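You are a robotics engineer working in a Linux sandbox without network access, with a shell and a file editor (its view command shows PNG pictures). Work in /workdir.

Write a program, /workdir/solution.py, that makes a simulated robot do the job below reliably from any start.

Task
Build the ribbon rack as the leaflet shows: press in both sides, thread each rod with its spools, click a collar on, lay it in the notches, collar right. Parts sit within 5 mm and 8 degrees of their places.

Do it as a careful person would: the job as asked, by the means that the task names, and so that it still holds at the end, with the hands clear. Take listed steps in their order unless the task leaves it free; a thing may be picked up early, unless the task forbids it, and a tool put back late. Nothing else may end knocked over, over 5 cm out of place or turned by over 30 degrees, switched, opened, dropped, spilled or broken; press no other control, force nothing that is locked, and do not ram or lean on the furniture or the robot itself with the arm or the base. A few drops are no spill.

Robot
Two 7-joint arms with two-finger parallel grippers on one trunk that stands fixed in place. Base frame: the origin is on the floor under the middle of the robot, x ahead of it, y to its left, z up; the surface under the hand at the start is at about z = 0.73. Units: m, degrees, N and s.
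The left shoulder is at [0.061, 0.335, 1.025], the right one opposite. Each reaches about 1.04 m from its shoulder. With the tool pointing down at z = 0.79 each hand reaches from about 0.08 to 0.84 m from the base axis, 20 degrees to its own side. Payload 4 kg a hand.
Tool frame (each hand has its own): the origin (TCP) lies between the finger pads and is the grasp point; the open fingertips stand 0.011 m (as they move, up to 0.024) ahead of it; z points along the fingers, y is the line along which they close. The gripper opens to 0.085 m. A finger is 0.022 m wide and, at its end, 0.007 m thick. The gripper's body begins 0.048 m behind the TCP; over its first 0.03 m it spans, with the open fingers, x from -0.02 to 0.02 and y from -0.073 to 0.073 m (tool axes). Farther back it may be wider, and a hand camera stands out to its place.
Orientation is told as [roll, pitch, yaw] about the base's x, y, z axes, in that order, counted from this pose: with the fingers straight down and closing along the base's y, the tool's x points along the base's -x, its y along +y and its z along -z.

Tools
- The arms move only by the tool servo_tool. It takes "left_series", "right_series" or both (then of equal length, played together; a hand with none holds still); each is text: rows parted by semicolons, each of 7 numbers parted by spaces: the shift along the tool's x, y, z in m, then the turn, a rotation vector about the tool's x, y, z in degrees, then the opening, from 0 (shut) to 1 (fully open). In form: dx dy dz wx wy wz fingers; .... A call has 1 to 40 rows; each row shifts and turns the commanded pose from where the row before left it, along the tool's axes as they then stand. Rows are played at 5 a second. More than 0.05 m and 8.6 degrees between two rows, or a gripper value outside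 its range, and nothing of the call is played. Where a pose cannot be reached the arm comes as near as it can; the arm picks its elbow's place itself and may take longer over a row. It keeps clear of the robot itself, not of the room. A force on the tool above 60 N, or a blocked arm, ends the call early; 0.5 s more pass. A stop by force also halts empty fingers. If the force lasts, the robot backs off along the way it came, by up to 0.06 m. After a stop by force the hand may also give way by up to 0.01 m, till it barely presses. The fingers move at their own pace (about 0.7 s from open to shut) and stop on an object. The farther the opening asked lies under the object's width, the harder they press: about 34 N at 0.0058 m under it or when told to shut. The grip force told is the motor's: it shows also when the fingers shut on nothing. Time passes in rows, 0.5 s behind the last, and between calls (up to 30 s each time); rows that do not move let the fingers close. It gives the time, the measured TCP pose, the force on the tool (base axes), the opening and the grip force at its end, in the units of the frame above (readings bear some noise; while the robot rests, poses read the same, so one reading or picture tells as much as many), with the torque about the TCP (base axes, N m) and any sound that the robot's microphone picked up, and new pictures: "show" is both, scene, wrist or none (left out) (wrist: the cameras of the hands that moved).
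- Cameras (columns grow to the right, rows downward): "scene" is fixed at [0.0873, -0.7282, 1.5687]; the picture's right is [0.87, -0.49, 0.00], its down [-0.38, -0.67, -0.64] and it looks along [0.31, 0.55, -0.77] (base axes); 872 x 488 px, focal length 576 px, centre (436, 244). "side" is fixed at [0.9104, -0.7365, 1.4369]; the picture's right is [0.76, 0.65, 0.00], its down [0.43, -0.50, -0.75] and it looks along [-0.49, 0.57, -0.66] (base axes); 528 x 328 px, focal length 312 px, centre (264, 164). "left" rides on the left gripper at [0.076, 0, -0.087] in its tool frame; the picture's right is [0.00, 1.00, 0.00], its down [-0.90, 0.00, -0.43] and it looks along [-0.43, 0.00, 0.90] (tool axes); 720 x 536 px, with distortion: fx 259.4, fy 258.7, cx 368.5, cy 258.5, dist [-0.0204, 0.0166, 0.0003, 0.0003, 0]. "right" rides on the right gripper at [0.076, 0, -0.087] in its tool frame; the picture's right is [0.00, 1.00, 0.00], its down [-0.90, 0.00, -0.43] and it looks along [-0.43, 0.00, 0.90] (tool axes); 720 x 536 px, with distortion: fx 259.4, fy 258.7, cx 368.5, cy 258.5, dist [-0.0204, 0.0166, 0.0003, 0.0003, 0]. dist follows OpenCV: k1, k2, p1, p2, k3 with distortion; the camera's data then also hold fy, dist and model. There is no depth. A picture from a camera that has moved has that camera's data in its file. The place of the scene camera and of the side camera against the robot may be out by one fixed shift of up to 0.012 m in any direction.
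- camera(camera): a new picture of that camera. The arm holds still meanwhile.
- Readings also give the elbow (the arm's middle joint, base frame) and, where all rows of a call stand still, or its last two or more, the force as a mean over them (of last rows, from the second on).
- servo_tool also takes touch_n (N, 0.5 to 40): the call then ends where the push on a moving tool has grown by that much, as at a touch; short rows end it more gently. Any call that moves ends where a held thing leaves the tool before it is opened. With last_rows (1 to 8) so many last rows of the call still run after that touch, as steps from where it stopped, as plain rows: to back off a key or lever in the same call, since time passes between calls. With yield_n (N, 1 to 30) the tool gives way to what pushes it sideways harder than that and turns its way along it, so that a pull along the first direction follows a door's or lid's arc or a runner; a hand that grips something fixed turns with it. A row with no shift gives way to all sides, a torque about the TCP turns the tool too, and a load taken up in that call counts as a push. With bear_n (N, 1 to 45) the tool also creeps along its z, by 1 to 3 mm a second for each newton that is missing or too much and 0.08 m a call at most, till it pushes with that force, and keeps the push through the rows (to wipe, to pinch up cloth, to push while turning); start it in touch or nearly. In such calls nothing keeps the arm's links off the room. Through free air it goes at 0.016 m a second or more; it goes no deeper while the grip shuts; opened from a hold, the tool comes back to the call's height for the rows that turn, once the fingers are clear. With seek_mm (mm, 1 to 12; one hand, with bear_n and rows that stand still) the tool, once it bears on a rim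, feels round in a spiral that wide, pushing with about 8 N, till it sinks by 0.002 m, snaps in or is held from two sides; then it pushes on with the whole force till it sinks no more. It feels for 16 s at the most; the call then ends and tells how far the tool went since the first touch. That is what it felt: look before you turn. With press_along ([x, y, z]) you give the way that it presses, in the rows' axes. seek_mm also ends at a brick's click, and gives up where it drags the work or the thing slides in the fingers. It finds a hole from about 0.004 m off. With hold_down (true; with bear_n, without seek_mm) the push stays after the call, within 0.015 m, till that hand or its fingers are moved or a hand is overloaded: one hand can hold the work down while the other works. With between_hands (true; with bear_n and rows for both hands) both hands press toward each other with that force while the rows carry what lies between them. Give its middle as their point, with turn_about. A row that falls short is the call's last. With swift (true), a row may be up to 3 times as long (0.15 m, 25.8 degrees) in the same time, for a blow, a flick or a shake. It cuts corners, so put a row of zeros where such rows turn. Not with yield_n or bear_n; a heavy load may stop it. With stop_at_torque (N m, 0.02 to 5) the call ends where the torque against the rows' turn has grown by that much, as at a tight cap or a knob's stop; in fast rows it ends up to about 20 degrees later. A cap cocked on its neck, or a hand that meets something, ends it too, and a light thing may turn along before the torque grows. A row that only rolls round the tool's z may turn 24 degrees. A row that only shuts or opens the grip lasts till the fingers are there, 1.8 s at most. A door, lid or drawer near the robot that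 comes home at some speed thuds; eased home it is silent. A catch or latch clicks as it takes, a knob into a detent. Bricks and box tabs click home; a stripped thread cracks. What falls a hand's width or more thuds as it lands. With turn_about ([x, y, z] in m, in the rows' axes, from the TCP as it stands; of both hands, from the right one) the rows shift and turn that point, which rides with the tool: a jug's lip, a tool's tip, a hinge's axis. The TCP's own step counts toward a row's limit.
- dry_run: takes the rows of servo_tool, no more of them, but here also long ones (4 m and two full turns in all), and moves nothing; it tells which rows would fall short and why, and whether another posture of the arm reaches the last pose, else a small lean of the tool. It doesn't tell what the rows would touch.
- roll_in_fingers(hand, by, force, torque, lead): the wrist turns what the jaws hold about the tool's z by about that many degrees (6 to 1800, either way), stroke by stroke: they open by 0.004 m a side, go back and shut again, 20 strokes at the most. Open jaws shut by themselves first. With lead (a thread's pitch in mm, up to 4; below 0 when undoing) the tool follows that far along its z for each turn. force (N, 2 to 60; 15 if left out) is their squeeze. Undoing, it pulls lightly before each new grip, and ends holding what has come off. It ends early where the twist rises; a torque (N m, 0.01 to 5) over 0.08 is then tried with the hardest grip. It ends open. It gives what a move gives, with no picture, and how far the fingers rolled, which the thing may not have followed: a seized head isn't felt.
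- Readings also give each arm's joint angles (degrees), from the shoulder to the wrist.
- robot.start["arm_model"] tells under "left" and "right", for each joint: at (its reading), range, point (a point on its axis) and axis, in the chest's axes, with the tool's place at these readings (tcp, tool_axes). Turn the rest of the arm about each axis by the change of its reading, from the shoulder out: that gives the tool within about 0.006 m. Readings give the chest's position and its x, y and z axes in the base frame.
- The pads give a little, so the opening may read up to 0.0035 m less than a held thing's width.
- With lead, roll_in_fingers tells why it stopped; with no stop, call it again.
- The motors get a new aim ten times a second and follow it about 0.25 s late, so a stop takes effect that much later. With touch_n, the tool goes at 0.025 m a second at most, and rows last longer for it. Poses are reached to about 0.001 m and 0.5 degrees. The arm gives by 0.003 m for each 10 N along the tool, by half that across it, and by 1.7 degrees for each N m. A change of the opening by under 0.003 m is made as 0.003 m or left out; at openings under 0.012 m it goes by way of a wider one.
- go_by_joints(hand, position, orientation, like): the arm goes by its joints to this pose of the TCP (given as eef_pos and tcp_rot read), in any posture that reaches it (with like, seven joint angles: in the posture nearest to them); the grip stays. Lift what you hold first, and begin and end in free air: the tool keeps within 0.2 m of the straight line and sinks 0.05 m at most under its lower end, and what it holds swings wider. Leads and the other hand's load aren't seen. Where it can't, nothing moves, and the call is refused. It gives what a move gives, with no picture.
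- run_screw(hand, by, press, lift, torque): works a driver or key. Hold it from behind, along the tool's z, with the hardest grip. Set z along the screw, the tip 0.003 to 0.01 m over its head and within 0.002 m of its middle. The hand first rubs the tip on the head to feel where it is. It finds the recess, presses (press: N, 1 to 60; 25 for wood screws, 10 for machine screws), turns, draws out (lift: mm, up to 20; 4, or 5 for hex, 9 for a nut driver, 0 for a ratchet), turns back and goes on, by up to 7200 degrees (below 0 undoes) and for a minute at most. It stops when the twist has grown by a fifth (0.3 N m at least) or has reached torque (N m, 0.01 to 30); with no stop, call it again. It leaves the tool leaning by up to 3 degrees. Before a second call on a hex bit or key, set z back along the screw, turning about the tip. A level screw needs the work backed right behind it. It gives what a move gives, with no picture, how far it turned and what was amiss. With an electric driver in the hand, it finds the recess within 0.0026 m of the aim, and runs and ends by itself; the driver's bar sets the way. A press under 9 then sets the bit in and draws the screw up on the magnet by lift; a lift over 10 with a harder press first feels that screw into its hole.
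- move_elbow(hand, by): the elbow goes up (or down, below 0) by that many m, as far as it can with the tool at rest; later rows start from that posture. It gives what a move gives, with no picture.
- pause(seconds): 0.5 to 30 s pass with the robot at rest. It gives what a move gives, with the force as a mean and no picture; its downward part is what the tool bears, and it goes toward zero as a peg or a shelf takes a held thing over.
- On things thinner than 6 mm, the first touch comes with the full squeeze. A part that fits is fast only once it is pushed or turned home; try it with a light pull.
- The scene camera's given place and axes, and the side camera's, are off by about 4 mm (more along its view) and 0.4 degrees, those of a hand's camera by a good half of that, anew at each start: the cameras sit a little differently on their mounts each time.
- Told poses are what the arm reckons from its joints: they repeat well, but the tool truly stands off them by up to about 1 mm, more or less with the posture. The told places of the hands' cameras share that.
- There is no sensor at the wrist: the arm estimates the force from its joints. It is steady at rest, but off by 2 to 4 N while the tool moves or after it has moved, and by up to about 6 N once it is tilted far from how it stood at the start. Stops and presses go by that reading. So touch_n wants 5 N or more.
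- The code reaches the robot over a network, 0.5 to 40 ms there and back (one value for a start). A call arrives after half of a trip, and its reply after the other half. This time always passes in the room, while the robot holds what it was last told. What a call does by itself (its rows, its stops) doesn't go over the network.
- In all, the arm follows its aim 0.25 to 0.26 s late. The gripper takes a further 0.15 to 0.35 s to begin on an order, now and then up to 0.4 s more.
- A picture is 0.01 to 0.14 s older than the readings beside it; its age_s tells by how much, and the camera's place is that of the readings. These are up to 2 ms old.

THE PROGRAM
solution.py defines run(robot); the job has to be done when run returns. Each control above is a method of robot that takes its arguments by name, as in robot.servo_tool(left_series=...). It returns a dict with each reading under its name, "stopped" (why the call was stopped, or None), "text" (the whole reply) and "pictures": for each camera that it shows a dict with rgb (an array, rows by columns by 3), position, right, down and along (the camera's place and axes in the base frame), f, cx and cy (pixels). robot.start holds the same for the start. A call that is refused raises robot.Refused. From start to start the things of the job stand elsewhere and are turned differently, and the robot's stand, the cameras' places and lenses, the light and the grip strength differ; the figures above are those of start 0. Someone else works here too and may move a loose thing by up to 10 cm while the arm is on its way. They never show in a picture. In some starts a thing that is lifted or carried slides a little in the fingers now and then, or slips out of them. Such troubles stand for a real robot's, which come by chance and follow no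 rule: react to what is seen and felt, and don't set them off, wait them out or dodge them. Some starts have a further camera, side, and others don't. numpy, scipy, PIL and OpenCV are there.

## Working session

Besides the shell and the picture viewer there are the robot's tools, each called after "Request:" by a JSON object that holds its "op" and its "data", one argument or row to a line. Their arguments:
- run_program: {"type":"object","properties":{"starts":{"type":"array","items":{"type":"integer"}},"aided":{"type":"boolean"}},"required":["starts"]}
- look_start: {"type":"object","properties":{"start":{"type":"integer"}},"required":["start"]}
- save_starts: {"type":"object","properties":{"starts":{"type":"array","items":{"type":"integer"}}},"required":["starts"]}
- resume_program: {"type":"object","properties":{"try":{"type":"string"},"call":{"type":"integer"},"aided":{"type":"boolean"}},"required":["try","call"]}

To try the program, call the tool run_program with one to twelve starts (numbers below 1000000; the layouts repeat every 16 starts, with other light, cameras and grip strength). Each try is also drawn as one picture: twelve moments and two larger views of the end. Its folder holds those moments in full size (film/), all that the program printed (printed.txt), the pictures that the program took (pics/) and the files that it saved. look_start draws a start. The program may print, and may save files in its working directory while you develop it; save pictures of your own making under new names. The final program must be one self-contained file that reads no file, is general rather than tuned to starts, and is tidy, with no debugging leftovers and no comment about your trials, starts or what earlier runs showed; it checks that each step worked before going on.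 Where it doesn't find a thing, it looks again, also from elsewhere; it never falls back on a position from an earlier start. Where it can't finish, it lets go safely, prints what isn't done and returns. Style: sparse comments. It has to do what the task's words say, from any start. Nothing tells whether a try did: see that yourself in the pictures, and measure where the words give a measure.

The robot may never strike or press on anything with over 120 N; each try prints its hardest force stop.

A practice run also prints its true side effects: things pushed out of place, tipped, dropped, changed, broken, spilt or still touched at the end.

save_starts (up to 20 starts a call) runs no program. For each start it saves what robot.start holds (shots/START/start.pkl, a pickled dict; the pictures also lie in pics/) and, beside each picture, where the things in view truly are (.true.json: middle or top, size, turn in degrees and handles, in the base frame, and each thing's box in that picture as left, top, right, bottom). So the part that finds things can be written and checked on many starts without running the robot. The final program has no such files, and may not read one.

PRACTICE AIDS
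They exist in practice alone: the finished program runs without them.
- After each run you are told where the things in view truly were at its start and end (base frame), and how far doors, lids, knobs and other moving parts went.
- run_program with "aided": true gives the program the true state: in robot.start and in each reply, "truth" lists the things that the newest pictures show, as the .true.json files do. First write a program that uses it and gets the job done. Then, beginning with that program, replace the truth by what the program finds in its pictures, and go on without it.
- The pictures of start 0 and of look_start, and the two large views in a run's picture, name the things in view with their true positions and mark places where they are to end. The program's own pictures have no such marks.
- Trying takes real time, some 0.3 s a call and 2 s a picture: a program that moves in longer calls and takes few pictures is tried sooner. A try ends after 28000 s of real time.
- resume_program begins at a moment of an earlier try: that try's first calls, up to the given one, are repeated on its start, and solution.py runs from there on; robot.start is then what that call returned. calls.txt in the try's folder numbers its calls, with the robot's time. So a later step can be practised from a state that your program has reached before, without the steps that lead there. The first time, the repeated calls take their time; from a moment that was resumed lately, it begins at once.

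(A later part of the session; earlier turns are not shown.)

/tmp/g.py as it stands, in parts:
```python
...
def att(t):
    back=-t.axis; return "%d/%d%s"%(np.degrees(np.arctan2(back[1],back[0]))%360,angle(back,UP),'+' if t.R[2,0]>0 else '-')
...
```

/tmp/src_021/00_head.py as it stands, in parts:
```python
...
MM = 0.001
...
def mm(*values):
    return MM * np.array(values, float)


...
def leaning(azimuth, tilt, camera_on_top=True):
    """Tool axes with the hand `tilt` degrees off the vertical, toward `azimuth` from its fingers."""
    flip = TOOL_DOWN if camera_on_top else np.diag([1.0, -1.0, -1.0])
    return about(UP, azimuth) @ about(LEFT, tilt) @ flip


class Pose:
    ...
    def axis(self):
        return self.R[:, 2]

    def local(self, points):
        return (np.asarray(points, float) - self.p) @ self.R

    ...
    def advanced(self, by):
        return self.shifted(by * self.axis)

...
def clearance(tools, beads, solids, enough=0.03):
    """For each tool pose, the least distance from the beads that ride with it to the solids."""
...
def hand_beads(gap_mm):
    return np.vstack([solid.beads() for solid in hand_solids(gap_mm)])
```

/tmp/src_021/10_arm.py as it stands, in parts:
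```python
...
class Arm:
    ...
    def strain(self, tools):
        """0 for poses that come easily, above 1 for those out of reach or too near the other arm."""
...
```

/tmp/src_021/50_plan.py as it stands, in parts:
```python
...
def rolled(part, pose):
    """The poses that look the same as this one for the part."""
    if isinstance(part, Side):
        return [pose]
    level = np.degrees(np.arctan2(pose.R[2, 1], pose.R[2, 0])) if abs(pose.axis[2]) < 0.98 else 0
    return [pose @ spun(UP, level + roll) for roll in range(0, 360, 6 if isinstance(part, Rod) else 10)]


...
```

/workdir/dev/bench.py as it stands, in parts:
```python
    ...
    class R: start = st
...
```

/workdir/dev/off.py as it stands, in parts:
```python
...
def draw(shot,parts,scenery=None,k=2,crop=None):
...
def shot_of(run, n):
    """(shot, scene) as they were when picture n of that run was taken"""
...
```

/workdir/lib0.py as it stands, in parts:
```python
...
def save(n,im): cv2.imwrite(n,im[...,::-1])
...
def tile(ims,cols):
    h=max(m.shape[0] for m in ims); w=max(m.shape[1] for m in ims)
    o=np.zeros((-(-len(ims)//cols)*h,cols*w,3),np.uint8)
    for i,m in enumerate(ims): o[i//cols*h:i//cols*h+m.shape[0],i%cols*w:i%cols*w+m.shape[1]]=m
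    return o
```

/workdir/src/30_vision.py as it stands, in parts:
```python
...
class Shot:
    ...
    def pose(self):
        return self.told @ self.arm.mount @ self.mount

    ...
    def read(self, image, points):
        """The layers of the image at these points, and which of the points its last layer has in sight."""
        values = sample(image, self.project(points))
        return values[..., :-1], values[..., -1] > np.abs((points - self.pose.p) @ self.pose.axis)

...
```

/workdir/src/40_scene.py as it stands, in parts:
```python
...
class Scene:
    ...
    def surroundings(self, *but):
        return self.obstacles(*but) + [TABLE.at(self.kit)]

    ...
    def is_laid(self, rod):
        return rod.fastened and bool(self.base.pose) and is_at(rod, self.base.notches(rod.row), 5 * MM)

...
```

Request:
{"op": "run_program", "data": {
  "starts": [4,7,1,3]
}}

```text
start 4: the program ran to its end; ended at 1406 s after 824 calls; force stops 0; side effects: none; picture: runs/022_start4/film.png
truly, at the start (base frame, m): spool rod middle [0.469, 0.085, 0.815], turned -90.0 degrees; red ribbon spool middle [0.543, -0.385, 0.75], turned 146.0 degrees; gold ribbon spool middle [0.564, 0.305, 0.75], turned -90.0 degrees; green ribbon spool middle [0.617, -0.46, 0.75], turned 85.0 degrees; white ribbon spool middle [0.687, 0.225, 0.75], turned 83.0 degrees; spool rod middle [0.569, 0.085, 0.815], turned -90.0 degrees; blue ribbon spool middle [0.469, 0.22, 0.75], turned -90.0 degrees; white ribbon spool middle [0.454, -0.467, 0.75], turned 38.0 degrees; pink ribbon spool middle [0.481, 0.371, 0.75], turned 67.0 degrees; red ribbon spool middle [0.695, 0.388, 0.75], turned -35.0 degrees; spool rod middle [0.669, 0.085, 0.815], turned -90.0 degrees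; green ribbon spool middle [0.564, 0.22, 0.75], turned -90.0 degrees; pink ribbon spool middle [0.434, -0.313, 0.75], turned 121.0 degrees; gold ribbon spool middle [0.716, -0.416, 0.75], turned 141.0 degrees; blue ribbon spool middle [0.659, -0.3, 0.75], turned -90.0 degrees; stepped rack side middle [0.579, -0.175, 0.787], turned -90.0 degrees
truly, at the end (base frame, m): spool rod middle [0.642, -0.049, 0.829], turned -180.0 degrees; red ribbon spool middle [0.543, -0.385, 0.75], turned 146.0 degrees; gold ribbon spool middle [0.564, 0.305, 0.75], turned -90.0 degrees; green ribbon spool middle [0.592, -0.344, 0.75], turned 86.0 degrees; white ribbon spool middle [0.55, 0.049, 0.774], turned -115.0 degrees; spool rod middle [0.538, 0.051, 0.771], turned -50.0 degrees; blue ribbon spool middle [0.573, 0.047, 0.777], turned -61.0 degrees; white ribbon spool middle [0.454, -0.467, 0.75], turned 38.0 degrees; pink ribbon spool middle [0.529, 0.053, 0.768], turned -115.0 degrees; red ribbon spool middle [0.507, 0.055, 0.765], turned -42.0 degrees; spool rod middle [0.669, 0.085, 0.815], turned -90.0 degrees; green ribbon spool middle [0.642, -0.013, 0.828], turned -180.0 degrees; pink ribbon spool middle [0.642, -0.036, 0.828], turned 0.0 degrees; gold ribbon spool middle [0.642, -0.059, 0.828], turned -180.0 degrees; blue ribbon spool middle [0.642, -0.081, 0.828], turned -180.0 degrees; stepped rack side middle [0.58, 0.012, 0.795], turned -90.0 degrees
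Given up, since there is no room to take the next part. Still to do: lay the middle rod in its notches, thread the front rod, click its collar on, lay the front rod in its notches.
FAIL ['135:the side slipped out of the fingers', '181:not found: side', '231:not found: side', '340:the green spool slipped out of the fingers', '585:the rod slipped out of the fingers', '837:the collar slipped out of the fingers', '898:the collar slipped out of the fingers', '1009:the rod slipped out of the fingers', '1047:there is no room to take the next part', '1106:there is no room to take the next part', '1147:there is no room to take the next part', '1183:there is no room to take the next part', '1231:there is no room to take the next part', '1265:there is no room to take the next part', '1301:there is no room to take the next part', '1357:there is no room to take the next part', '1397:there is no room to take the next part']

start 7: the program ran to its end; ended at 1974 s after 1134 calls; force stops 0; side effects: none; picture: runs/022_start7/film.png
truly, at the start (base frame, m): spool rod middle [0.468, 0.186, 0.815], turned -92.0 degrees; red ribbon spool middle [0.552, -0.188, 0.75], turned 53.0 degrees; gold ribbon spool middle [0.564, 0.405, 0.75], turned -90.0 degrees; green ribbon spool middle [0.575, -0.323, 0.75], turned 108.0 degrees; white ribbon spool middle [0.684, 0.336, 0.75], turned 10.0 degrees; spool rod middle [0.474, 0.148, 0.751], turned -55.0 degrees; blue ribbon spool middle [0.485, 0.359, 0.75], turned -113.0 degrees; white ribbon spool middle [0.453, -0.358, 0.75], turned -98.0 degrees; pink ribbon spool middle [0.448, 0.445, 0.75], turned 29.0 degrees; red ribbon spool middle [0.705, 0.482, 0.75], turned 142.0 degrees; spool rod middle [0.669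, 0.185, 0.815], turned -90.0 degrees; green ribbon spool middle [0.564, 0.32, 0.75], turned -90.0 degrees; pink ribbon spool middle [0.423, -0.182, 0.75], turned -164.0 degrees; gold ribbon spool middle [0.698, -0.317, 0.75], turned -152.0 degrees; blue ribbon spool middle [0.659, -0.2, 0.75], turned -90.0 degrees; stepped rack side middle [0.579, -0.075, 0.787], turned -90.0 degrees
truly, at the end (base frame, m): spool rod middle [0.643, 0.033, 0.829], turned -1.0 degrees; red ribbon spool middle [0.58, 0.003, 0.812], turned -1.0 degrees; gold ribbon spool middle [0.642, 0.023, 0.828], turned -1.0 degrees; green ribbon spool middle [0.519, 0.025, 0.796], turned 179.0 degrees; white ribbon spool middle [0.581, 0.047, 0.812], turned 179.0 degrees; spool rod middle [0.581, 0.034, 0.813], turned -1.0 degrees; blue ribbon spool middle [0.582, 0.07, 0.812], turned 179.0 degrees; white ribbon spool middle [0.518, 0.003, 0.796], turned -1.0 degrees; pink ribbon spool middle [0.58, 0.024, 0.812], turned -1.0 degrees; red ribbon spool middle [0.52, 0.07, 0.796], turned 179.0 degrees; spool rod middle [0.519, 0.034, 0.797], turned -1.0 degrees; green ribbon spool middle [0.644, 0.068, 0.828], turned -1.0 degrees; pink ribbon spool middle [0.643, 0.046, 0.828], turned -1.0 degrees; gold ribbon spool middle [0.519, 0.048, 0.796], turned -1.0 degrees; blue ribbon spool middle [0.642, 0.001, 0.828], turned 179.0 degrees; stepped rack side middle [0.58, -0.028, 0.795], turned -91.0 degrees
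OK ['92:the rod slipped out of the fingers', '283:the side does not go in', '284:the base is not where it should be', '550:not found: side', '598:not found: side', '643:not found: side', '694:not found: side', '755:not found: side', '800:not found: side', '846:not found: side', '1198:the rod slipped out of the fingers', '1366:the pink spool slipped out of the fingers', '1496:the collar slipped out of the fingers', '1614:the rod slipped out of the fingers']

start 1: the program ran to its end; ended at 973 s after 523 calls; force stops 0; side effects: none; picture: runs/022_start1/film.png
truly, at the start (base frame, m): spool rod middle [0.401, 0.08, 0.811], turned -26.0 degrees; red ribbon spool middle [0.439, -0.31, 0.75], turned 85.0 degrees; gold ribbon spool middle [0.464, 0.305, 0.75], turned -90.0 degrees; green ribbon spool middle [0.442, -0.483, 0.75], turned -22.0 degrees; white ribbon spool middle [0.536, 0.231, 0.75], turned 11.0 degrees; spool rod middle [0.469, 0.085, 0.815], turned -90.0 degrees; blue ribbon spool middle [0.369, 0.22, 0.75], turned -90.0 degrees; white ribbon spool middle [0.299, -0.452, 0.75], turned 173.0 degrees; pink ribbon spool middle [0.391, 0.296, 0.75], turned -177.0 degrees; red ribbon spool middle [0.658, 0.272, 0.75], turned -37.0 degrees; spool rod middle [0.637, 0.095, 0.796], turned -93.0 degrees; green ribbon spool middle [0.464, 0.22, 0.75], turned -90.0 degrees; pink ribbon spool middle [0.344, -0.336, 0.75], turned -168.0 degrees; gold ribbon spool middle [0.572, -0.453, 0.75], turned 44.0 degrees; blue ribbon spool middle [0.6, -0.341, 0.75], turned -125.0 degrees; stepped rack side middle [0.479, -0.175, 0.787], turned -90.0 degrees
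truly, at the end (base frame, m): spool rod middle [0.542, -0.049, 0.829], turned -180.0 degrees; red ribbon spool middle [0.418, -0.014, 0.796], turned -180.0 degrees; gold ribbon spool middle [0.418, -0.037, 0.796], turned 0.0 degrees; green ribbon spool middle [0.418, -0.059, 0.796], turned 0.0 degrees; white ribbon spool middle [0.48, -0.038, 0.812], turned 0.0 degrees; spool rod middle [0.48, -0.051, 0.813], turned 0.0 degrees; blue ribbon spool middle [0.542, -0.081, 0.828], turned 0.0 degrees; white ribbon spool middle [0.418, -0.081, 0.796], turned -180.0 degrees; pink ribbon spool middle [0.542, -0.037, 0.828], turned 0.0 degrees; red ribbon spool middle [0.48, -0.082, 0.812], turned 0.0 degrees; spool rod middle [0.418, -0.05, 0.797], turned 0.0 degrees; green ribbon spool middle [0.542, -0.013, 0.828], turned 0.0 degrees; pink ribbon spool middle [0.48, -0.06, 0.812], turned -180.0 degrees; gold ribbon spool middle [0.542, -0.058, 0.828], turned -180.0 degrees; blue ribbon spool middle [0.48, -0.015, 0.812], turned 0.0 degrees; stepped rack side middle [0.479, 0.012, 0.795], turned -90.0 degrees
OK ['171:the side slipped out of the fingers']

start 3: the program ran to its end; ended at 1320 s after 734 calls; force stops 0; side effects: none; picture: runs/022_start3/film.png
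truly, at the start (base frame, m): spool rod middle [0.335, 0.065, 0.811], turned -162.0 degrees; red ribbon spool middle [0.454, -0.372, 0.75], turned -110.0 degrees; gold ribbon spool middle [0.464, 0.305, 0.75], turned -90.0 degrees; green ribbon spool middle [0.451, -0.452, 0.75], turned 161.0 degrees; white ribbon spool middle [0.634, 0.212, 0.75], turned 2.0 degrees; spool rod middle [0.469, 0.085, 0.815], turned -84.0 degrees; blue ribbon spool middle [0.389, 0.256, 0.75], turned 75.0 degrees; white ribbon spool middle [0.336, -0.397, 0.75], turned -31.0 degrees; pink ribbon spool middle [0.369, 0.381, 0.75], turned 180.0 degrees; red ribbon spool middle [0.633, 0.287, 0.75], turned -46.0 degrees; spool rod middle [0.47, 0.114, 0.751], turned 67.0 degrees; green ribbon spool middle [0.461, 0.228, 0.75], turned -171.0 degrees; pink ribbon spool middle [0.369, -0.3, 0.75], turned -90.0 degrees; gold ribbon spool middle [0.588, -0.451, 0.75], turned 32.0 degrees; blue ribbon spool middle [0.64, -0.365, 0.75], turned 111.0 degrees; stepped rack side middle [0.479, -0.175, 0.787], turned -90.0 degrees
truly, at the end (base frame, m): spool rod middle [0.54, -0.049, 0.829], turned 0.0 degrees; red ribbon spool middle [0.454, -0.372, 0.75], turned -110.0 degrees; gold ribbon spool middle [0.54, -0.057, 0.828], turned 0.0 degrees; green ribbon spool middle [0.451, -0.452, 0.75], turned 161.0 degrees; white ribbon spool middle [0.464, 0.048, 0.775], turned -89.0 degrees; spool rod middle [0.451, 0.05, 0.773], turned -57.0 degrees; blue ribbon spool middle [0.54, -0.08, 0.828], turned 180.0 degrees; white ribbon spool middle [0.336, -0.397, 0.75], turned -31.0 degrees; pink ribbon spool middle [0.54, -0.035, 0.828], turned 0.0 degrees; red ribbon spool middle [0.42, 0.053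, 0.769], turned -37.0 degrees; spool rod middle [0.569, 0.086, 0.815], turned -149.0 degrees; green ribbon spool middle [0.54, -0.013, 0.828], turned 0.0 degrees; pink ribbon spool middle [0.442, 0.05, 0.773], turned 72.0 degrees; gold ribbon spool middle [0.588, -0.451, 0.75], turned 32.0 degrees; blue ribbon spool middle [0.486, 0.046, 0.777], turned 89.0 degrees; stepped rack side middle [0.479, 0.012, 0.795], turned -90.0 degrees
Given up, since there is no room to take the next part. Still to do: lay the middle rod in its notches, thread the front rod, click its collar on, lay the front rod in its notches.
FAIL ['127:the rod was missed', '241:the side slipped out of the fingers', '491:the blue spool slipped out of the fingers', '870:the rod slipped out of the fingers', '919:there is no room to take the next part', '993:there is no room to take the next part', '1058:there is no room to take the next part', '1082:the left arm fell short', '1123:there is no room to take the next part', '1178:there is no room to take the next part', '1224:there is no room to take the next part', '1265:there is no room to take the next part', '1311:there is no room to take the next part']
```

```bash
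cd /workdir && for r in 4 7 1 3; do echo "== $r"; grep -n "INJECT\|  search\|TROUBLE" runs/022_start$r/log.txt | cut -d: -f2- | cut -c1-150 | grep -v "slipped\|search *$" | head -24; done; awk '$1>240 && $1<560' runs/022_start7/log.txt | grep -v "^ *[0-9.]*      \|review\|dry:" | cut -c1-170 | head -60
```

```text
== 4
  50.5   search missing | rods (array([ -5.7, 135. ,   4. ]), array([ -5.4, 135.1, 149. ])) (array([ 94.1, 135. ,   4.3]), array([ 94.2, 135.4, 149.3]
 131.2 INJECT side [  4.6 -50.6  96. ] az173 tilt0 cam+0.0
 181.9   search side None
 181.9 TROUBLE look_again not found: side
 231.3   search side None
 231.3 TROUBLE look_again not found: side
 274.2   search side (array([  6.8, -52. ,  66.4]), array([0., 0., 1.]))
 336.8 INJECT spool [  15.6 -291.    86.8] az227 tilt37 cam+0.6
 387.0   search green spool (array([  17.6, -293.9,   10.7]), array([0., 0., 1.]))
 580.8 INJECT loaded [-71.1 108.5 208.9] az293 tilt53 cam-0.7
 631.3   search rod (array([-32.5, 209.8,  25.2]), array([ 0.2,  1. , -0. ]))
 833.1 INJECT collar [ 69.6 188.3 133.2] az43 tilt14 cam+0.3
 873.7   search collar (array([ 76.4, 179.9,   4.7]), array([0., 0., 1.]))
 894.2 INJECT collar [-57.7 177.8 127.1] az149 tilt14 cam+0.3
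 934.5   search collar (array([-66. , 166.7,   5.1]), array([-0.,  0.,  1.]))
1004.7 INJECT loaded [ -8.  103.2 174.5] az19 tilt29 cam-0.4
1047.6   search rod (array([-36.7, 100.7,  31.2]), array([-1. ,  0.1, -0.2]))
1047.6 TROUBLE lay there is no room to take the next part
1106.7 TROUBLE lay there is no room to take the next part
1147.9 TROUBLE lay there is no room to take the next part
1183.0 TROUBLE lay there is no room to take the next part
1231.6 TROUBLE lay there is no room to take the next part
1265.7 TROUBLE lay there is no room to take the next part
1301.7 TROUBLE lay there is no room to take the next part
== 7
  42.8   search missing | rods (array([ 93.9, 134.9,   4.1]), array([ 94. , 134.9, 149.1])) (array([-28.4,  98.7,  20. ]), array([-172.6,   96.1,    4
  88.2 INJECT bare [-11.3 132.6 126.6] az291 tilt78 cam-1.0
 129.5   search rod (array([-20.4, 215.2,  26.9]), array([-0.2,  1. ,  0. ]))
 189.5 INJECT side [ 2.9 40.9 79.7] az7 tilt0 cam-0.0
 193.7 INJECT failed
 283.4 TROUBLE press_side the side does not go in
 284.7 TROUBLE press_side the base is not where it should be
 550.6   search base (array([ -0.1, -16.4,  17.5]), array([0., 0., 1.])) side None
 550.6 TROUBLE look_again not found: side
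 598.5   search side None
 598.5 TROUBLE look_again not found: side
 643.5   search side None
 643.5 TROUBLE look_again not found: side
 694.8   search side None
 694.8 TROUBLE look_again not found: side
 755.8   search side None
 755.8 TROUBLE look_again not found: side
 800.7   search side None
 800.7 TROUBLE look_again not found: side
 846.6   search side None
 846.6 TROUBLE look_again not found: side
 899.6   search side (array([ 31.5, -47.7,  66.2]), array([0., 0., 1.]))
1193.4 INJECT loaded [ 41.5   4.8 155.3] az274 tilt36 cam+0.5
1229.2   search rod (array([ 53.8, -16.8,  43. ]), array([-0.7, -0.7, -0. ]))
== 1
  61.0   search missing | rods (array([113.7, 144.5,   3. ]), array([209.5, 143.6, 111.8])) (array([-73.9, 129.8,   0.1]), array([-73.8, 129.9, 145.1]
 132.3 INJECT bare [ 94.2 135.2 112.4] az239 tilt55 cam-0.8
 136.5 INJECT failed
 167.7 INJECT side [  4.5 -98.2  97.2] az134 tilt0 cam+0.0
 219.9   search side (array([  6.4, -98. ,  47.9]), array([0., 0., 1.]))
== 3
  59.8   search missing | rods (array([ 58.2, 129.8,  20.3]), array([-68.9, 197.8,   4.9])) (array([ -6.4, 134.6,   3.9]), array([ -6. , 134.9, 148.9]
 127.1 TROUBLE stand the rod was missed
 181.7   search rod (array([  0.8, 176.3,  12.8]), array([-0.9,  0.4, -0.1]))
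 237.2 INJECT side [ 4.9 -7.1 97.1] az33 tilt0 cam-0.0
 289.3   search side (array([ 8.3, -5.5, 65.9]), array([0., 0., 1.]))
 487.5 INJECT spool [ 105.5 -210.1   93.9] az255 tilt37 cam+0.6
 538.1   search blue spool (array([ 106. , -212.6,    9.9]), array([-0., -0.,  1.]))
 636.5 INJECT loaded [-103.2  134.3  129.7] az294 tilt59 cam-0.9
 640.9 INJECT failed
 866.7 INJECT loaded [-12.1  91.5 169.4] az12 tilt28 cam-0.2
 919.7   search rod (array([-23.8, 100.6,  33.6]), array([-1. ,  0.1, -0.1]))
 919.7 TROUBLE lay there is no room to take the next part
 993.4 TROUBLE lay there is no room to take the next part
1058.4 TROUBLE lay there is no room to take the next part
1082.5 TROUBLE look_again the left arm fell short
1123.5 TROUBLE lay there is no room to take the next part
1178.8 TROUBLE lay there is no room to take the next part
1224.5 TROUBLE lay there is no room to take the next part
1265.7 TROUBLE lay there is no room to take the next part
1311.3 TROUBLE lay there is no room to take the next part
 283.4 TROUBLE press_side the side does not go in
 283.4 PRESS_SIDE left
 284.7   shot 24 left bias [ 0.4 -0.4 -0.1] j [-41.  50.  34.  73. -28.  64.  -5.]
 284.7   fit base 32/114 moved [0. 0. 0.] tilt 0.1
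 284.7   measure az170 tilt1 cam+0.0 hold [-0.4 -0.1 -0.5] [ 0.2 -0.3 -0.2] gap 10.1 supports 49/70 49/70 47/49 24/51 27/54 37/29 32/114
 284.7 TROUBLE press_side the base is not where it should be
 284.7 PUT_AWAY <<run_path>.Arm object at 0x7f3fbafd74d0>
 288.3   shot 25 left bias [ 0.5 -0.8 -0.1] j [-48.  62.  33.  47. -30.  76. -23.]
 288.3   fit rails 79/16 moved [0. 0. 0.] tilt 0.0
 288.3   measure az151 tilt1 cam+0.0 hold [ 0.1  0.1 -0. ] [ 0.2  0.1 -0.1] gap 10.1 supports 50/70 50/70 51/55 30/47 31/50 25/31 79/16
 390.1   shot 26 left bias [ 0.4 -0.8 -0.1] j [-40.  57.  28.  55. -24.  72. -26.]
 390.1   measure az154 tilt1 cam+0.0 hold [ 0.1 -0.  -0.9] [ 0.1 -0.4 -0. ] gap 10.1 supports 79/16 53/66 53/66 45/55 25/52 33/52 34/29
 495.4   SWING left [-34.  54.  20.  24. -16. 102. -34.] [-30.  54.   0.  23.   0. 102. -39.]
 509.3 LOOK_AGAIN
 515.4   shot 27 left bias [ 1.1 -0.5 -0.1] j [ 21.  19. -47. 106.  27.  53. 141.]
 525.3   shot 28 left bias [ 0.7 -0.9 -0.2] j [ -12.   43.   30.   66.  -18.   81. -119.]
 527.4   shot 29 left bias [ 1.  -1.   0.3] j [  -0.   45.   18.   60.  -37.   92. -115.]
 531.9   shot 30 left bias [ 0.4 -0.6 -0. ] j [-19.  44.   6.  49.   2.  90. -28.]
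 539.1   shot 31 right bias [-0.5  0.  -0.4] j [  9.  35.  -7.  70.  -8.  81. -44.]
 543.8   shot 32 right bias [ 0.1  0.5 -0.3] j [  -0.   17.  -39.   98.  -27.   60. -146.]
 546.9   shot 33 right bias [ 0.3  0.4 -0.1] j [  44.   44.  -34.   63.  -48.   72. -114.]
 550.6   shot 34 right bias [ 0.3  0.  -0.7] j [   5.   63.  -50.   40.   -7.   79. -106.]
 550.6   search base (array([ -0.1, -16.4,  17.5]), array([0., 0., 1.])) side None
 550.6 TROUBLE look_again not found: side
 550.6 LOOK_AGAIN
```

```bash
cd /workdir && awk '$1>180 && $1<216' runs/022_start7/log.txt | cut -c1-170; echo ...;  awk '$1>287 && $1<300' runs/022_start7/log.txt | cut -c1-130;  awk '$1>386 && $1<400' runs/022_start7/log.txt | cut -c1-130; awk '$1>490 && $1<510' runs/022_start7/log.txt | cut -c1-130; cat > /tmp/v.py <<'E'
exec(open('/workdir/dev/off.py').read())
ims=[]
for n in (22,23,24,25):
    s,W=shot_of('022_start7',n)
    if s.arm.held: s.arm.held.pose=s.tool@s.arm.hold
    ims.append(draw(s,W.parts,k=1))
save('/workdir/v/x.png',tile(ims,2))
E
python3 /tmp/v.py
```

```text
 189.5 INJECT side [ 2.9 40.9 79.7] az7 tilt0 cam-0.0
 193.7 INJECT failed
 194.7   shot 23 left bias [ 0.5 -0.7 -0.3] j [-43.  53.  41.  71. -34.  68.  -2.]
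 194.7   fit base 98/118 moved [ 0.5 -0.1  0.3] tilt 0.1
 194.7   measure az25 tilt0 cam-0.0 hold [ 0.8  0.4 -2.5] [ 0.3 -0.9  0.1] gap 10.1 supports 47/70 47/70 47/52 29/51 36/50 29/29 98/118
 196.7      left [ 27.   59.  107.6] F [-2.6 -4.3 16.4] gap 10.1 
 197.9      left [ 27.5  59.9 107.5] F [ 0.  -1.1  1.1] gap 10.1 stopped in row 4 (left hand): the force on the tool changed by as much as was asked; the commanded pose n
 199.1      left [ 26.9  59.7 114.5] F [ 1.7 -0.2 -1.2] gap 10.1 
 200.6      left [27.8 61.9 97.3] F [ 1.7 -0.4  3.4] gap 10.1 
 201.9      left [27.7 61.9 97.2] F [ 1.4 -0.5  2.2] gap 10.1 stopped in row 4 (left hand): the force on the tool changed by as much as was asked; the commanded pose now 
 203.0      left [ 27.5  62.1 104.2] F [ 1.5 -0.1 -0.2] gap 10.1 
 204.3      left [24.6 62.9 97.3] F [1.4 0.2 2. ] gap 10.1 
 205.7      left [24.7 62.9 97.3] F [0.9 0.2 1.1] gap 10.1 stopped in row 4 (left hand): the force on the tool changed by as much as was asked; the commanded pose now lie
 206.8      left [ 25.   62.6 104.7] F [ 0.6 -1.1 -1.1] gap 10.1 
 208.1      left [25.7 63.1 97.2] F [0.2 0.  3.6] gap 10.1 
 209.5      left [25.7 63.2 97.1] F [0.  0.  1.5] gap 10.1 stopped in row 4 (left hand): the force on the tool changed by as much as was asked; the commanded pose now lie
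 210.6      left [ 25.3  63.3 104. ] F [ 0.6  0.  -1.9] gap 10.1 
 211.9      left [26.5 60.9 97.2] F [0.7 0.4 0.9] gap 10.1 
 213.2      left [26.4 60.8 97.2] F [0.2 0.  0.6] gap 10.1 stopped in row 4 (left hand): the force on the tool changed by as much as was asked; the commanded pose now lie
 214.3      left [ 26.1  60.9 103.8] F [-0.5 -1.1 -0.9] gap 10.1 
 215.6      left [29.1 61.9 97.1] F [-0.3 -2.1  1. ] gap 10.1 
...
 288.3   shot 25 left bias [ 0.5 -0.8 -0.1] j [-48.  62.  33.  47. -30.  76. -23.]
 288.3   fit rails 79/16 moved [0. 0. 0.] tilt 0.0
 288.3   measure az151 tilt1 cam+0.0 hold [ 0.1  0.1 -0. ] [ 0.2  0.1 -0.1] gap 10.1 supports 50/70 50/70 51/55 30/47 31/50 25/31 
 290.1      left [  26.7 -124.5   89. ] F [1.4 0.1 4.2] gap 10.1 
 291.3      left [  26.8 -124.6   89.1] F [1.5 0.  1.4] gap 10.1 stopped in row 3 (left hand): the force on the tool changed by as
 292.5      left [  26.5 -124.6   95.7] F [ 2.4 -0.1 -1.5] gap 10.1 
 293.8      left [  28.5 -124.    89.1] F [-0.3 -0.9  4.2] gap 10.1 
 295.0      left [  28.6 -124.    89.2] F [ 1.1 -1.2  0.3] gap 10.1 stopped in row 3 (left hand): the force on the tool changed by
 296.1      left [  27.8 -123.9   96.3] F [ 1.5 -1.7 -1.3] gap 10.1 
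 297.7      left [  25.6 -124.3   89. ] F [ 1.9 -1.4  3.8] gap 10.1 
 299.0      left [  25.4 -124.1   89. ] F [ 1.4 -2.3 -0.1] gap 10.1 stopped in row 4 (left hand): the force on the tool changed by
 390.1   shot 26 left bias [ 0.4 -0.8 -0.1] j [-40.  57.  28.  55. -24.  72. -26.]
 390.1   measure az154 tilt1 cam+0.0 hold [ 0.1 -0.  -0.9] [ 0.1 -0.4 -0. ] gap 10.1 supports 79/16 53/66 53/66 45/55 25/52 33/52 
 391.9      left [ 52.8 -41.8 106.2] F [-4.5  1.5 16.1] gap 10.1 
 393.2      left [ 52.6 -41.5 106.3] F [-0.9 -0.2  1.5] gap 10.1 stopped in row 4 (left hand): the force on the tool changed by as
 394.4      left [ 52.8 -41.8 112.6] F [ 0.4 -0.1  0.4] gap 10.1 
 395.9      left [ 54.1 -41.3 106.1] F [-2.2  0.5 14.4] gap 10.1 
 397.1      left [ 54.4 -41.4 106.3] F [ 0.4 -0.4  1.8] gap 10.1 stopped in row 4 (left hand): the force on the tool changed by as
 398.2      left [ 54.  -41.1 112.5] F [ 0.5 -1.6 -1.2] gap 10.1 
 399.8      left [ 51.1 -41.4 105.9] F [-4.   1.7 14.9] gap 10.1 
 495.4   SWING left [-34.  54.  20.  24. -16. 102. -34.] [-30.  54.   0.  23.   0. 102. -39.]
 497.1   dry: left hand would fall short: row 5, 6 (row 5: joint 4 at its end (1 is at the shoulder); short by 0.018 m and 0.0 deg
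 497.1   dry: left hand would fall short: row 5, 6 (row 5: joint 4 at its end (1 is at the shoulder); short by 0.018 m and 0.0 deg
 497.1   dry: left hand would fall short: row 5, 6 (row 5: joint 4 at its end (1 is at the shoulder); short by 0.018 m and 0.0 deg
 506.0      left [ 53.4 -44.5 103.4] F [ 1.2 -0.4  0.9] gap 10.1 stopped in row 40 (left hand): the force on the tool changed by a
 509.3 LOOK_AGAIN
```

View /workdir/v/x.png

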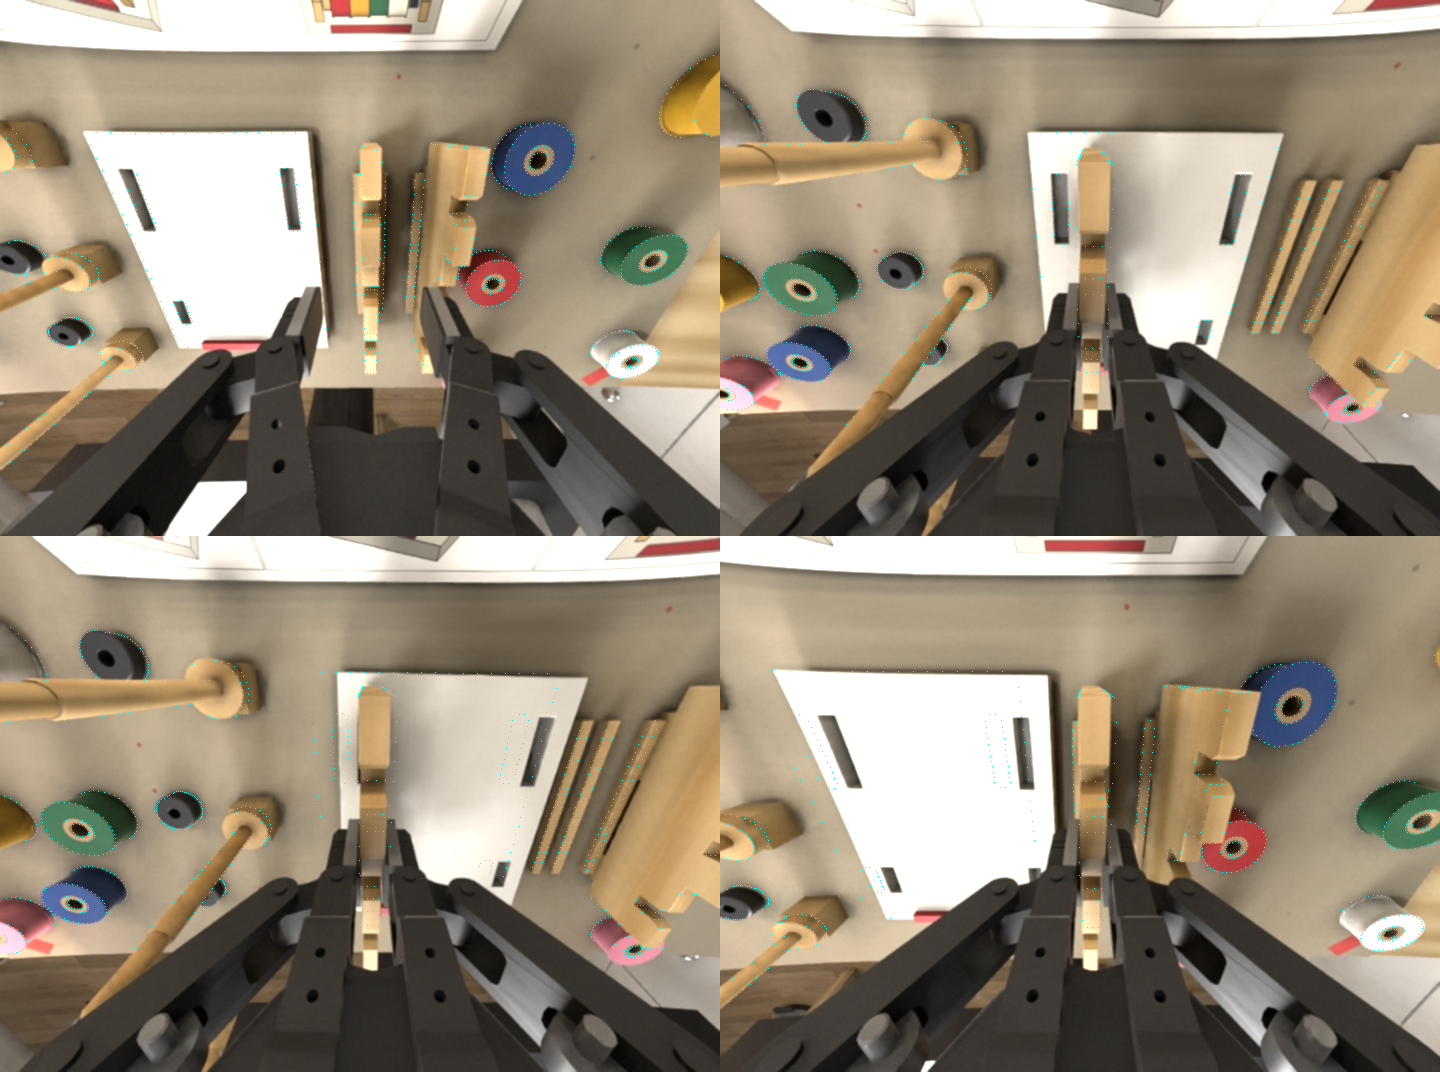

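```bash
cd /workdir && grep -n "shot" runs/022_start4/log.txt | awk '$2>1040 && $2<1056' | cut -c1-40; grep "shot" runs/022_start3/log.txt | awk '$1>915 && $1<930' | cut -c1-40
cat > /tmp/lane.py <<'E'
exec(open('/tmp/g.py').read().split("if __name__")[0])
def state(run,n):
    s,W=shot_of(run,n); A=_ARMS[sorted(glob.glob('/workdir/runs/%s' % run))[-1]]
    for a in A.values(): a.held=None
    return s,W,A
if __name__=='__main__':
  ims=[]
  for run,n in (('022_start4',int(sys.argv[1])),('022_start3',int(sys.argv[2]))):
    s,W,A=state(run,n); rod=[r for r in W.rods if r.fastened and not W.is_laid(r)][0]
    print(run,W.kit.local(rod.pose.p)*1e3,W.kit.local(rod.tip)*1e3)
    ims.append(draw(s,[rod],W.parts,k=2,crop=(rod.centre,330)))
    obstacles=W.surroundings(rod)
    for h,w in ((8,9),(22,34),(37,50),(48,50),(59,50),(70,50),(81,50),(92,50),(103,50),(120,30),(135,9)):
        best=[]
        for tilt in (30,45,60,75,90,105,120,135,150):
          for top in (False,True):
            for d in (10,14,18):
                g=Pose(mm(0,0,h),leaning(180,tilt,top))
                tools=[(p@g).advanced(-d*MM) for p in rolled(rod,rod.pose)]
                tools=[t for t in tools if abs(t.R[2,1])<.8 and t.axis[2]<-.1]
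                if not tools: continue
                c=clearance(tools,np.vstack([hand_beads(w),hand_beads(w+6)]),obstacles); own=clearance(tools[:1],hand_beads(w+6),rod.solids)[0]
                if own<0: continue
                st=np.minimum(A['left'].strain(tools),A['right'].strain(tools)); c[st>.9]=-1
                i=c.argmax(); best.append((round(c[i]*1e3,1),tilt,top,d,att(tools[i]),round(tools[i].R[2,1],2)))
        print(h,*sorted(best,reverse=True)[:3])
  save('/workdir/v/x.png',tile(ims,2))
E
```

```text
 919.7   shot 92 right bias [ 0.2  0.7 -
```

```bash
cd /workdir && grep "shot" runs/022_start4/log.txt | awk '$1>1040 && $1<1056' | cut -c1-30; grep "shot" runs/022_start3/log.txt | awk '$1>910 && $1<945' | cut -c1-30; N=$(grep "shot" runs/022_start4/log.txt | awk '$1>1048{print $3; exit}'); python3 /tmp/lane.py $N 93
```

```text
1041.0   shot 117 right bias [
1044.3   shot 118 right bias [
1047.6   shot 119 right bias [
 919.7   shot 92 right bias [ 
 942.2   shot 93 right bias [ 
022_start4 [33.79 91.01 45.13] [-107.19  110.33   17.26]
8 (np.float64(-1000.0), 150, True, 18, '325/62+', np.float64(0.79)) (np.float64(-1000.0), 150, False, 18, '325/62-', np.float64(-0.79)) (np.float64(-1000.0), 135, True, 18, '309/57+', np.float64(0.79))
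22
37 (np.float64(-4.3), 105, True, 18, '71/35+', np.float64(-0.58)) (np.float64(-4.7), 90, True, 18, '100/31-', np.float64(-0.49)) (np.float64(-4.7), 90, False, 18, '100/31+', np.float64(0.49))
48 (np.float64(-3.8), 90, True, 18, '105/26-', np.float64(-0.4)) (np.float64(-3.8), 90, False, 18, '105/26+', np.float64(0.4)) (np.float64(-4.7), 105, False, 18, '70/23-', np.float64(0.4))
59 (np.float64(-2.6), 90, True, 18, '105/26-', np.float64(-0.4)) (np.float64(-2.6), 90, False, 18, '105/26+', np.float64(0.4)) (np.float64(-3.4), 75, True, 18, '129/35-', np.float64(-0.4))
70 (np.float64(-1.0), 60, True, 18, '137/50-', np.float64(-0.49)) (np.float64(-1.0), 60, False, 18, '137/50+', np.float64(0.49)) (np.float64(-1.3), 90, True, 18, '105/26-', np.float64(-0.4))
81 (np.float64(4.5), 75, True, 18, '117/44-', np.float64(-0.58)) (np.float64(4.5), 75, False, 18, '117/44+', np.float64(0.58)) (np.float64(3.6), 90, True, 18, '94/43-', np.float64(-0.66))
92 (np.float64(4.7), 90, True, 18, '97/37-', np.float64(-0.58)) (np.float64(4.7), 90, False, 18, '97/37+', np.float64(0.58)) (np.float64(3.4), 105, True, 18, '71/35+', np.float64(-0.58))
103 (np.float64(4.2), 75, True, 18, '122/39-', np.float64(-0.49)) (np.float64(4.2), 75, False, 18, '122/39+', np.float64(0.49)) (np.float64(3.8), 105, True, 18, '71/35+', np.float64(-0.58))
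120
135 (np.float64(-5.3), 30, True, 18, '184/73-', np.float64(0.4)) (np.float64(-5.3), 30, False, 18, '184/73+', np.float64(-0.4))
022_start3 [47.86 92.95 41.8 ] [-95.39 108.17  25.32]
8 (np.float64(-10.2), 135, False, 18, '13/41-', np.float64(0.31)) (np.float64(-17.6), 135, True, 18, '340/39+', np.float64(0.21)) (np.float64(-1000.0), 150, True, 18, '329/64+', np.float64(0.74))
22
37 (np.float64(-0.9), 120, False, 18, '50/50-', np.float64(0.74)) (np.float64(-1.8), 105, True, 18, '69/47+', np.float64(-0.74)) (np.float64(-1.8), 105, False, 18, '69/47-', np.float64(0.74))
48 (np.float64(-4.3), 105, True, 18, '65/30+', np.float64(-0.5)) (np.float64(-4.8), 75, True, 18, '126/32-', np.float64(-0.4)) (np.float64(-4.8), 75, False, 18, '126/32+', np.float64(0.4))
59 (np.float64(-4.1), 90, True, 18, '98/24-', np.float64(-0.4)) (np.float64(-4.1), 90, False, 18, '98/24+', np.float64(0.4)) (np.float64(-4.7), 75, True, 18, '126/32-', np.float64(-0.4))
70 (np.float64(-3.4), 90, True, 18, '98/24-', np.float64(-0.4)) (np.float64(-3.4), 90, False, 18, '98/24+', np.float64(0.4)) (np.float64(-4.2), 75, True, 18, '126/32-', np.float64(-0.4))
81 (np.float64(-1.7), 60, True, 18, '132/50-', np.float64(-0.58)) (np.float64(-1.7), 60, False, 18, '132/50+', np.float64(0.58)) (np.float64(-1.9), 75, True, 18, '119/36-', np.float64(-0.5))
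92 (np.float64(5.4), 90, True, 18, '91/42-', np.float64(-0.66)) (np.float64(5.4), 90, False, 18, '91/42+', np.float64(0.66)) (np.float64(3.8), 75, True, 18, '111/46-', np.float64(-0.66))
103 (np.float64(4.7), 105, True, 18, '68/42+', np.float64(-0.66)) (np.float64(4.7), 105, False, 18, '68/42-', np.float64(0.66)) (np.float64(4.5), 90, True, 18, '91/42-', np.float64(-0.66))
120
135 (np.float64(2.0), 30, True, 18, '189/70-', np.float64(0.5)) (np.float64(2.0), 30, False, 18, '189/70+', np.float64(-0.5))
```

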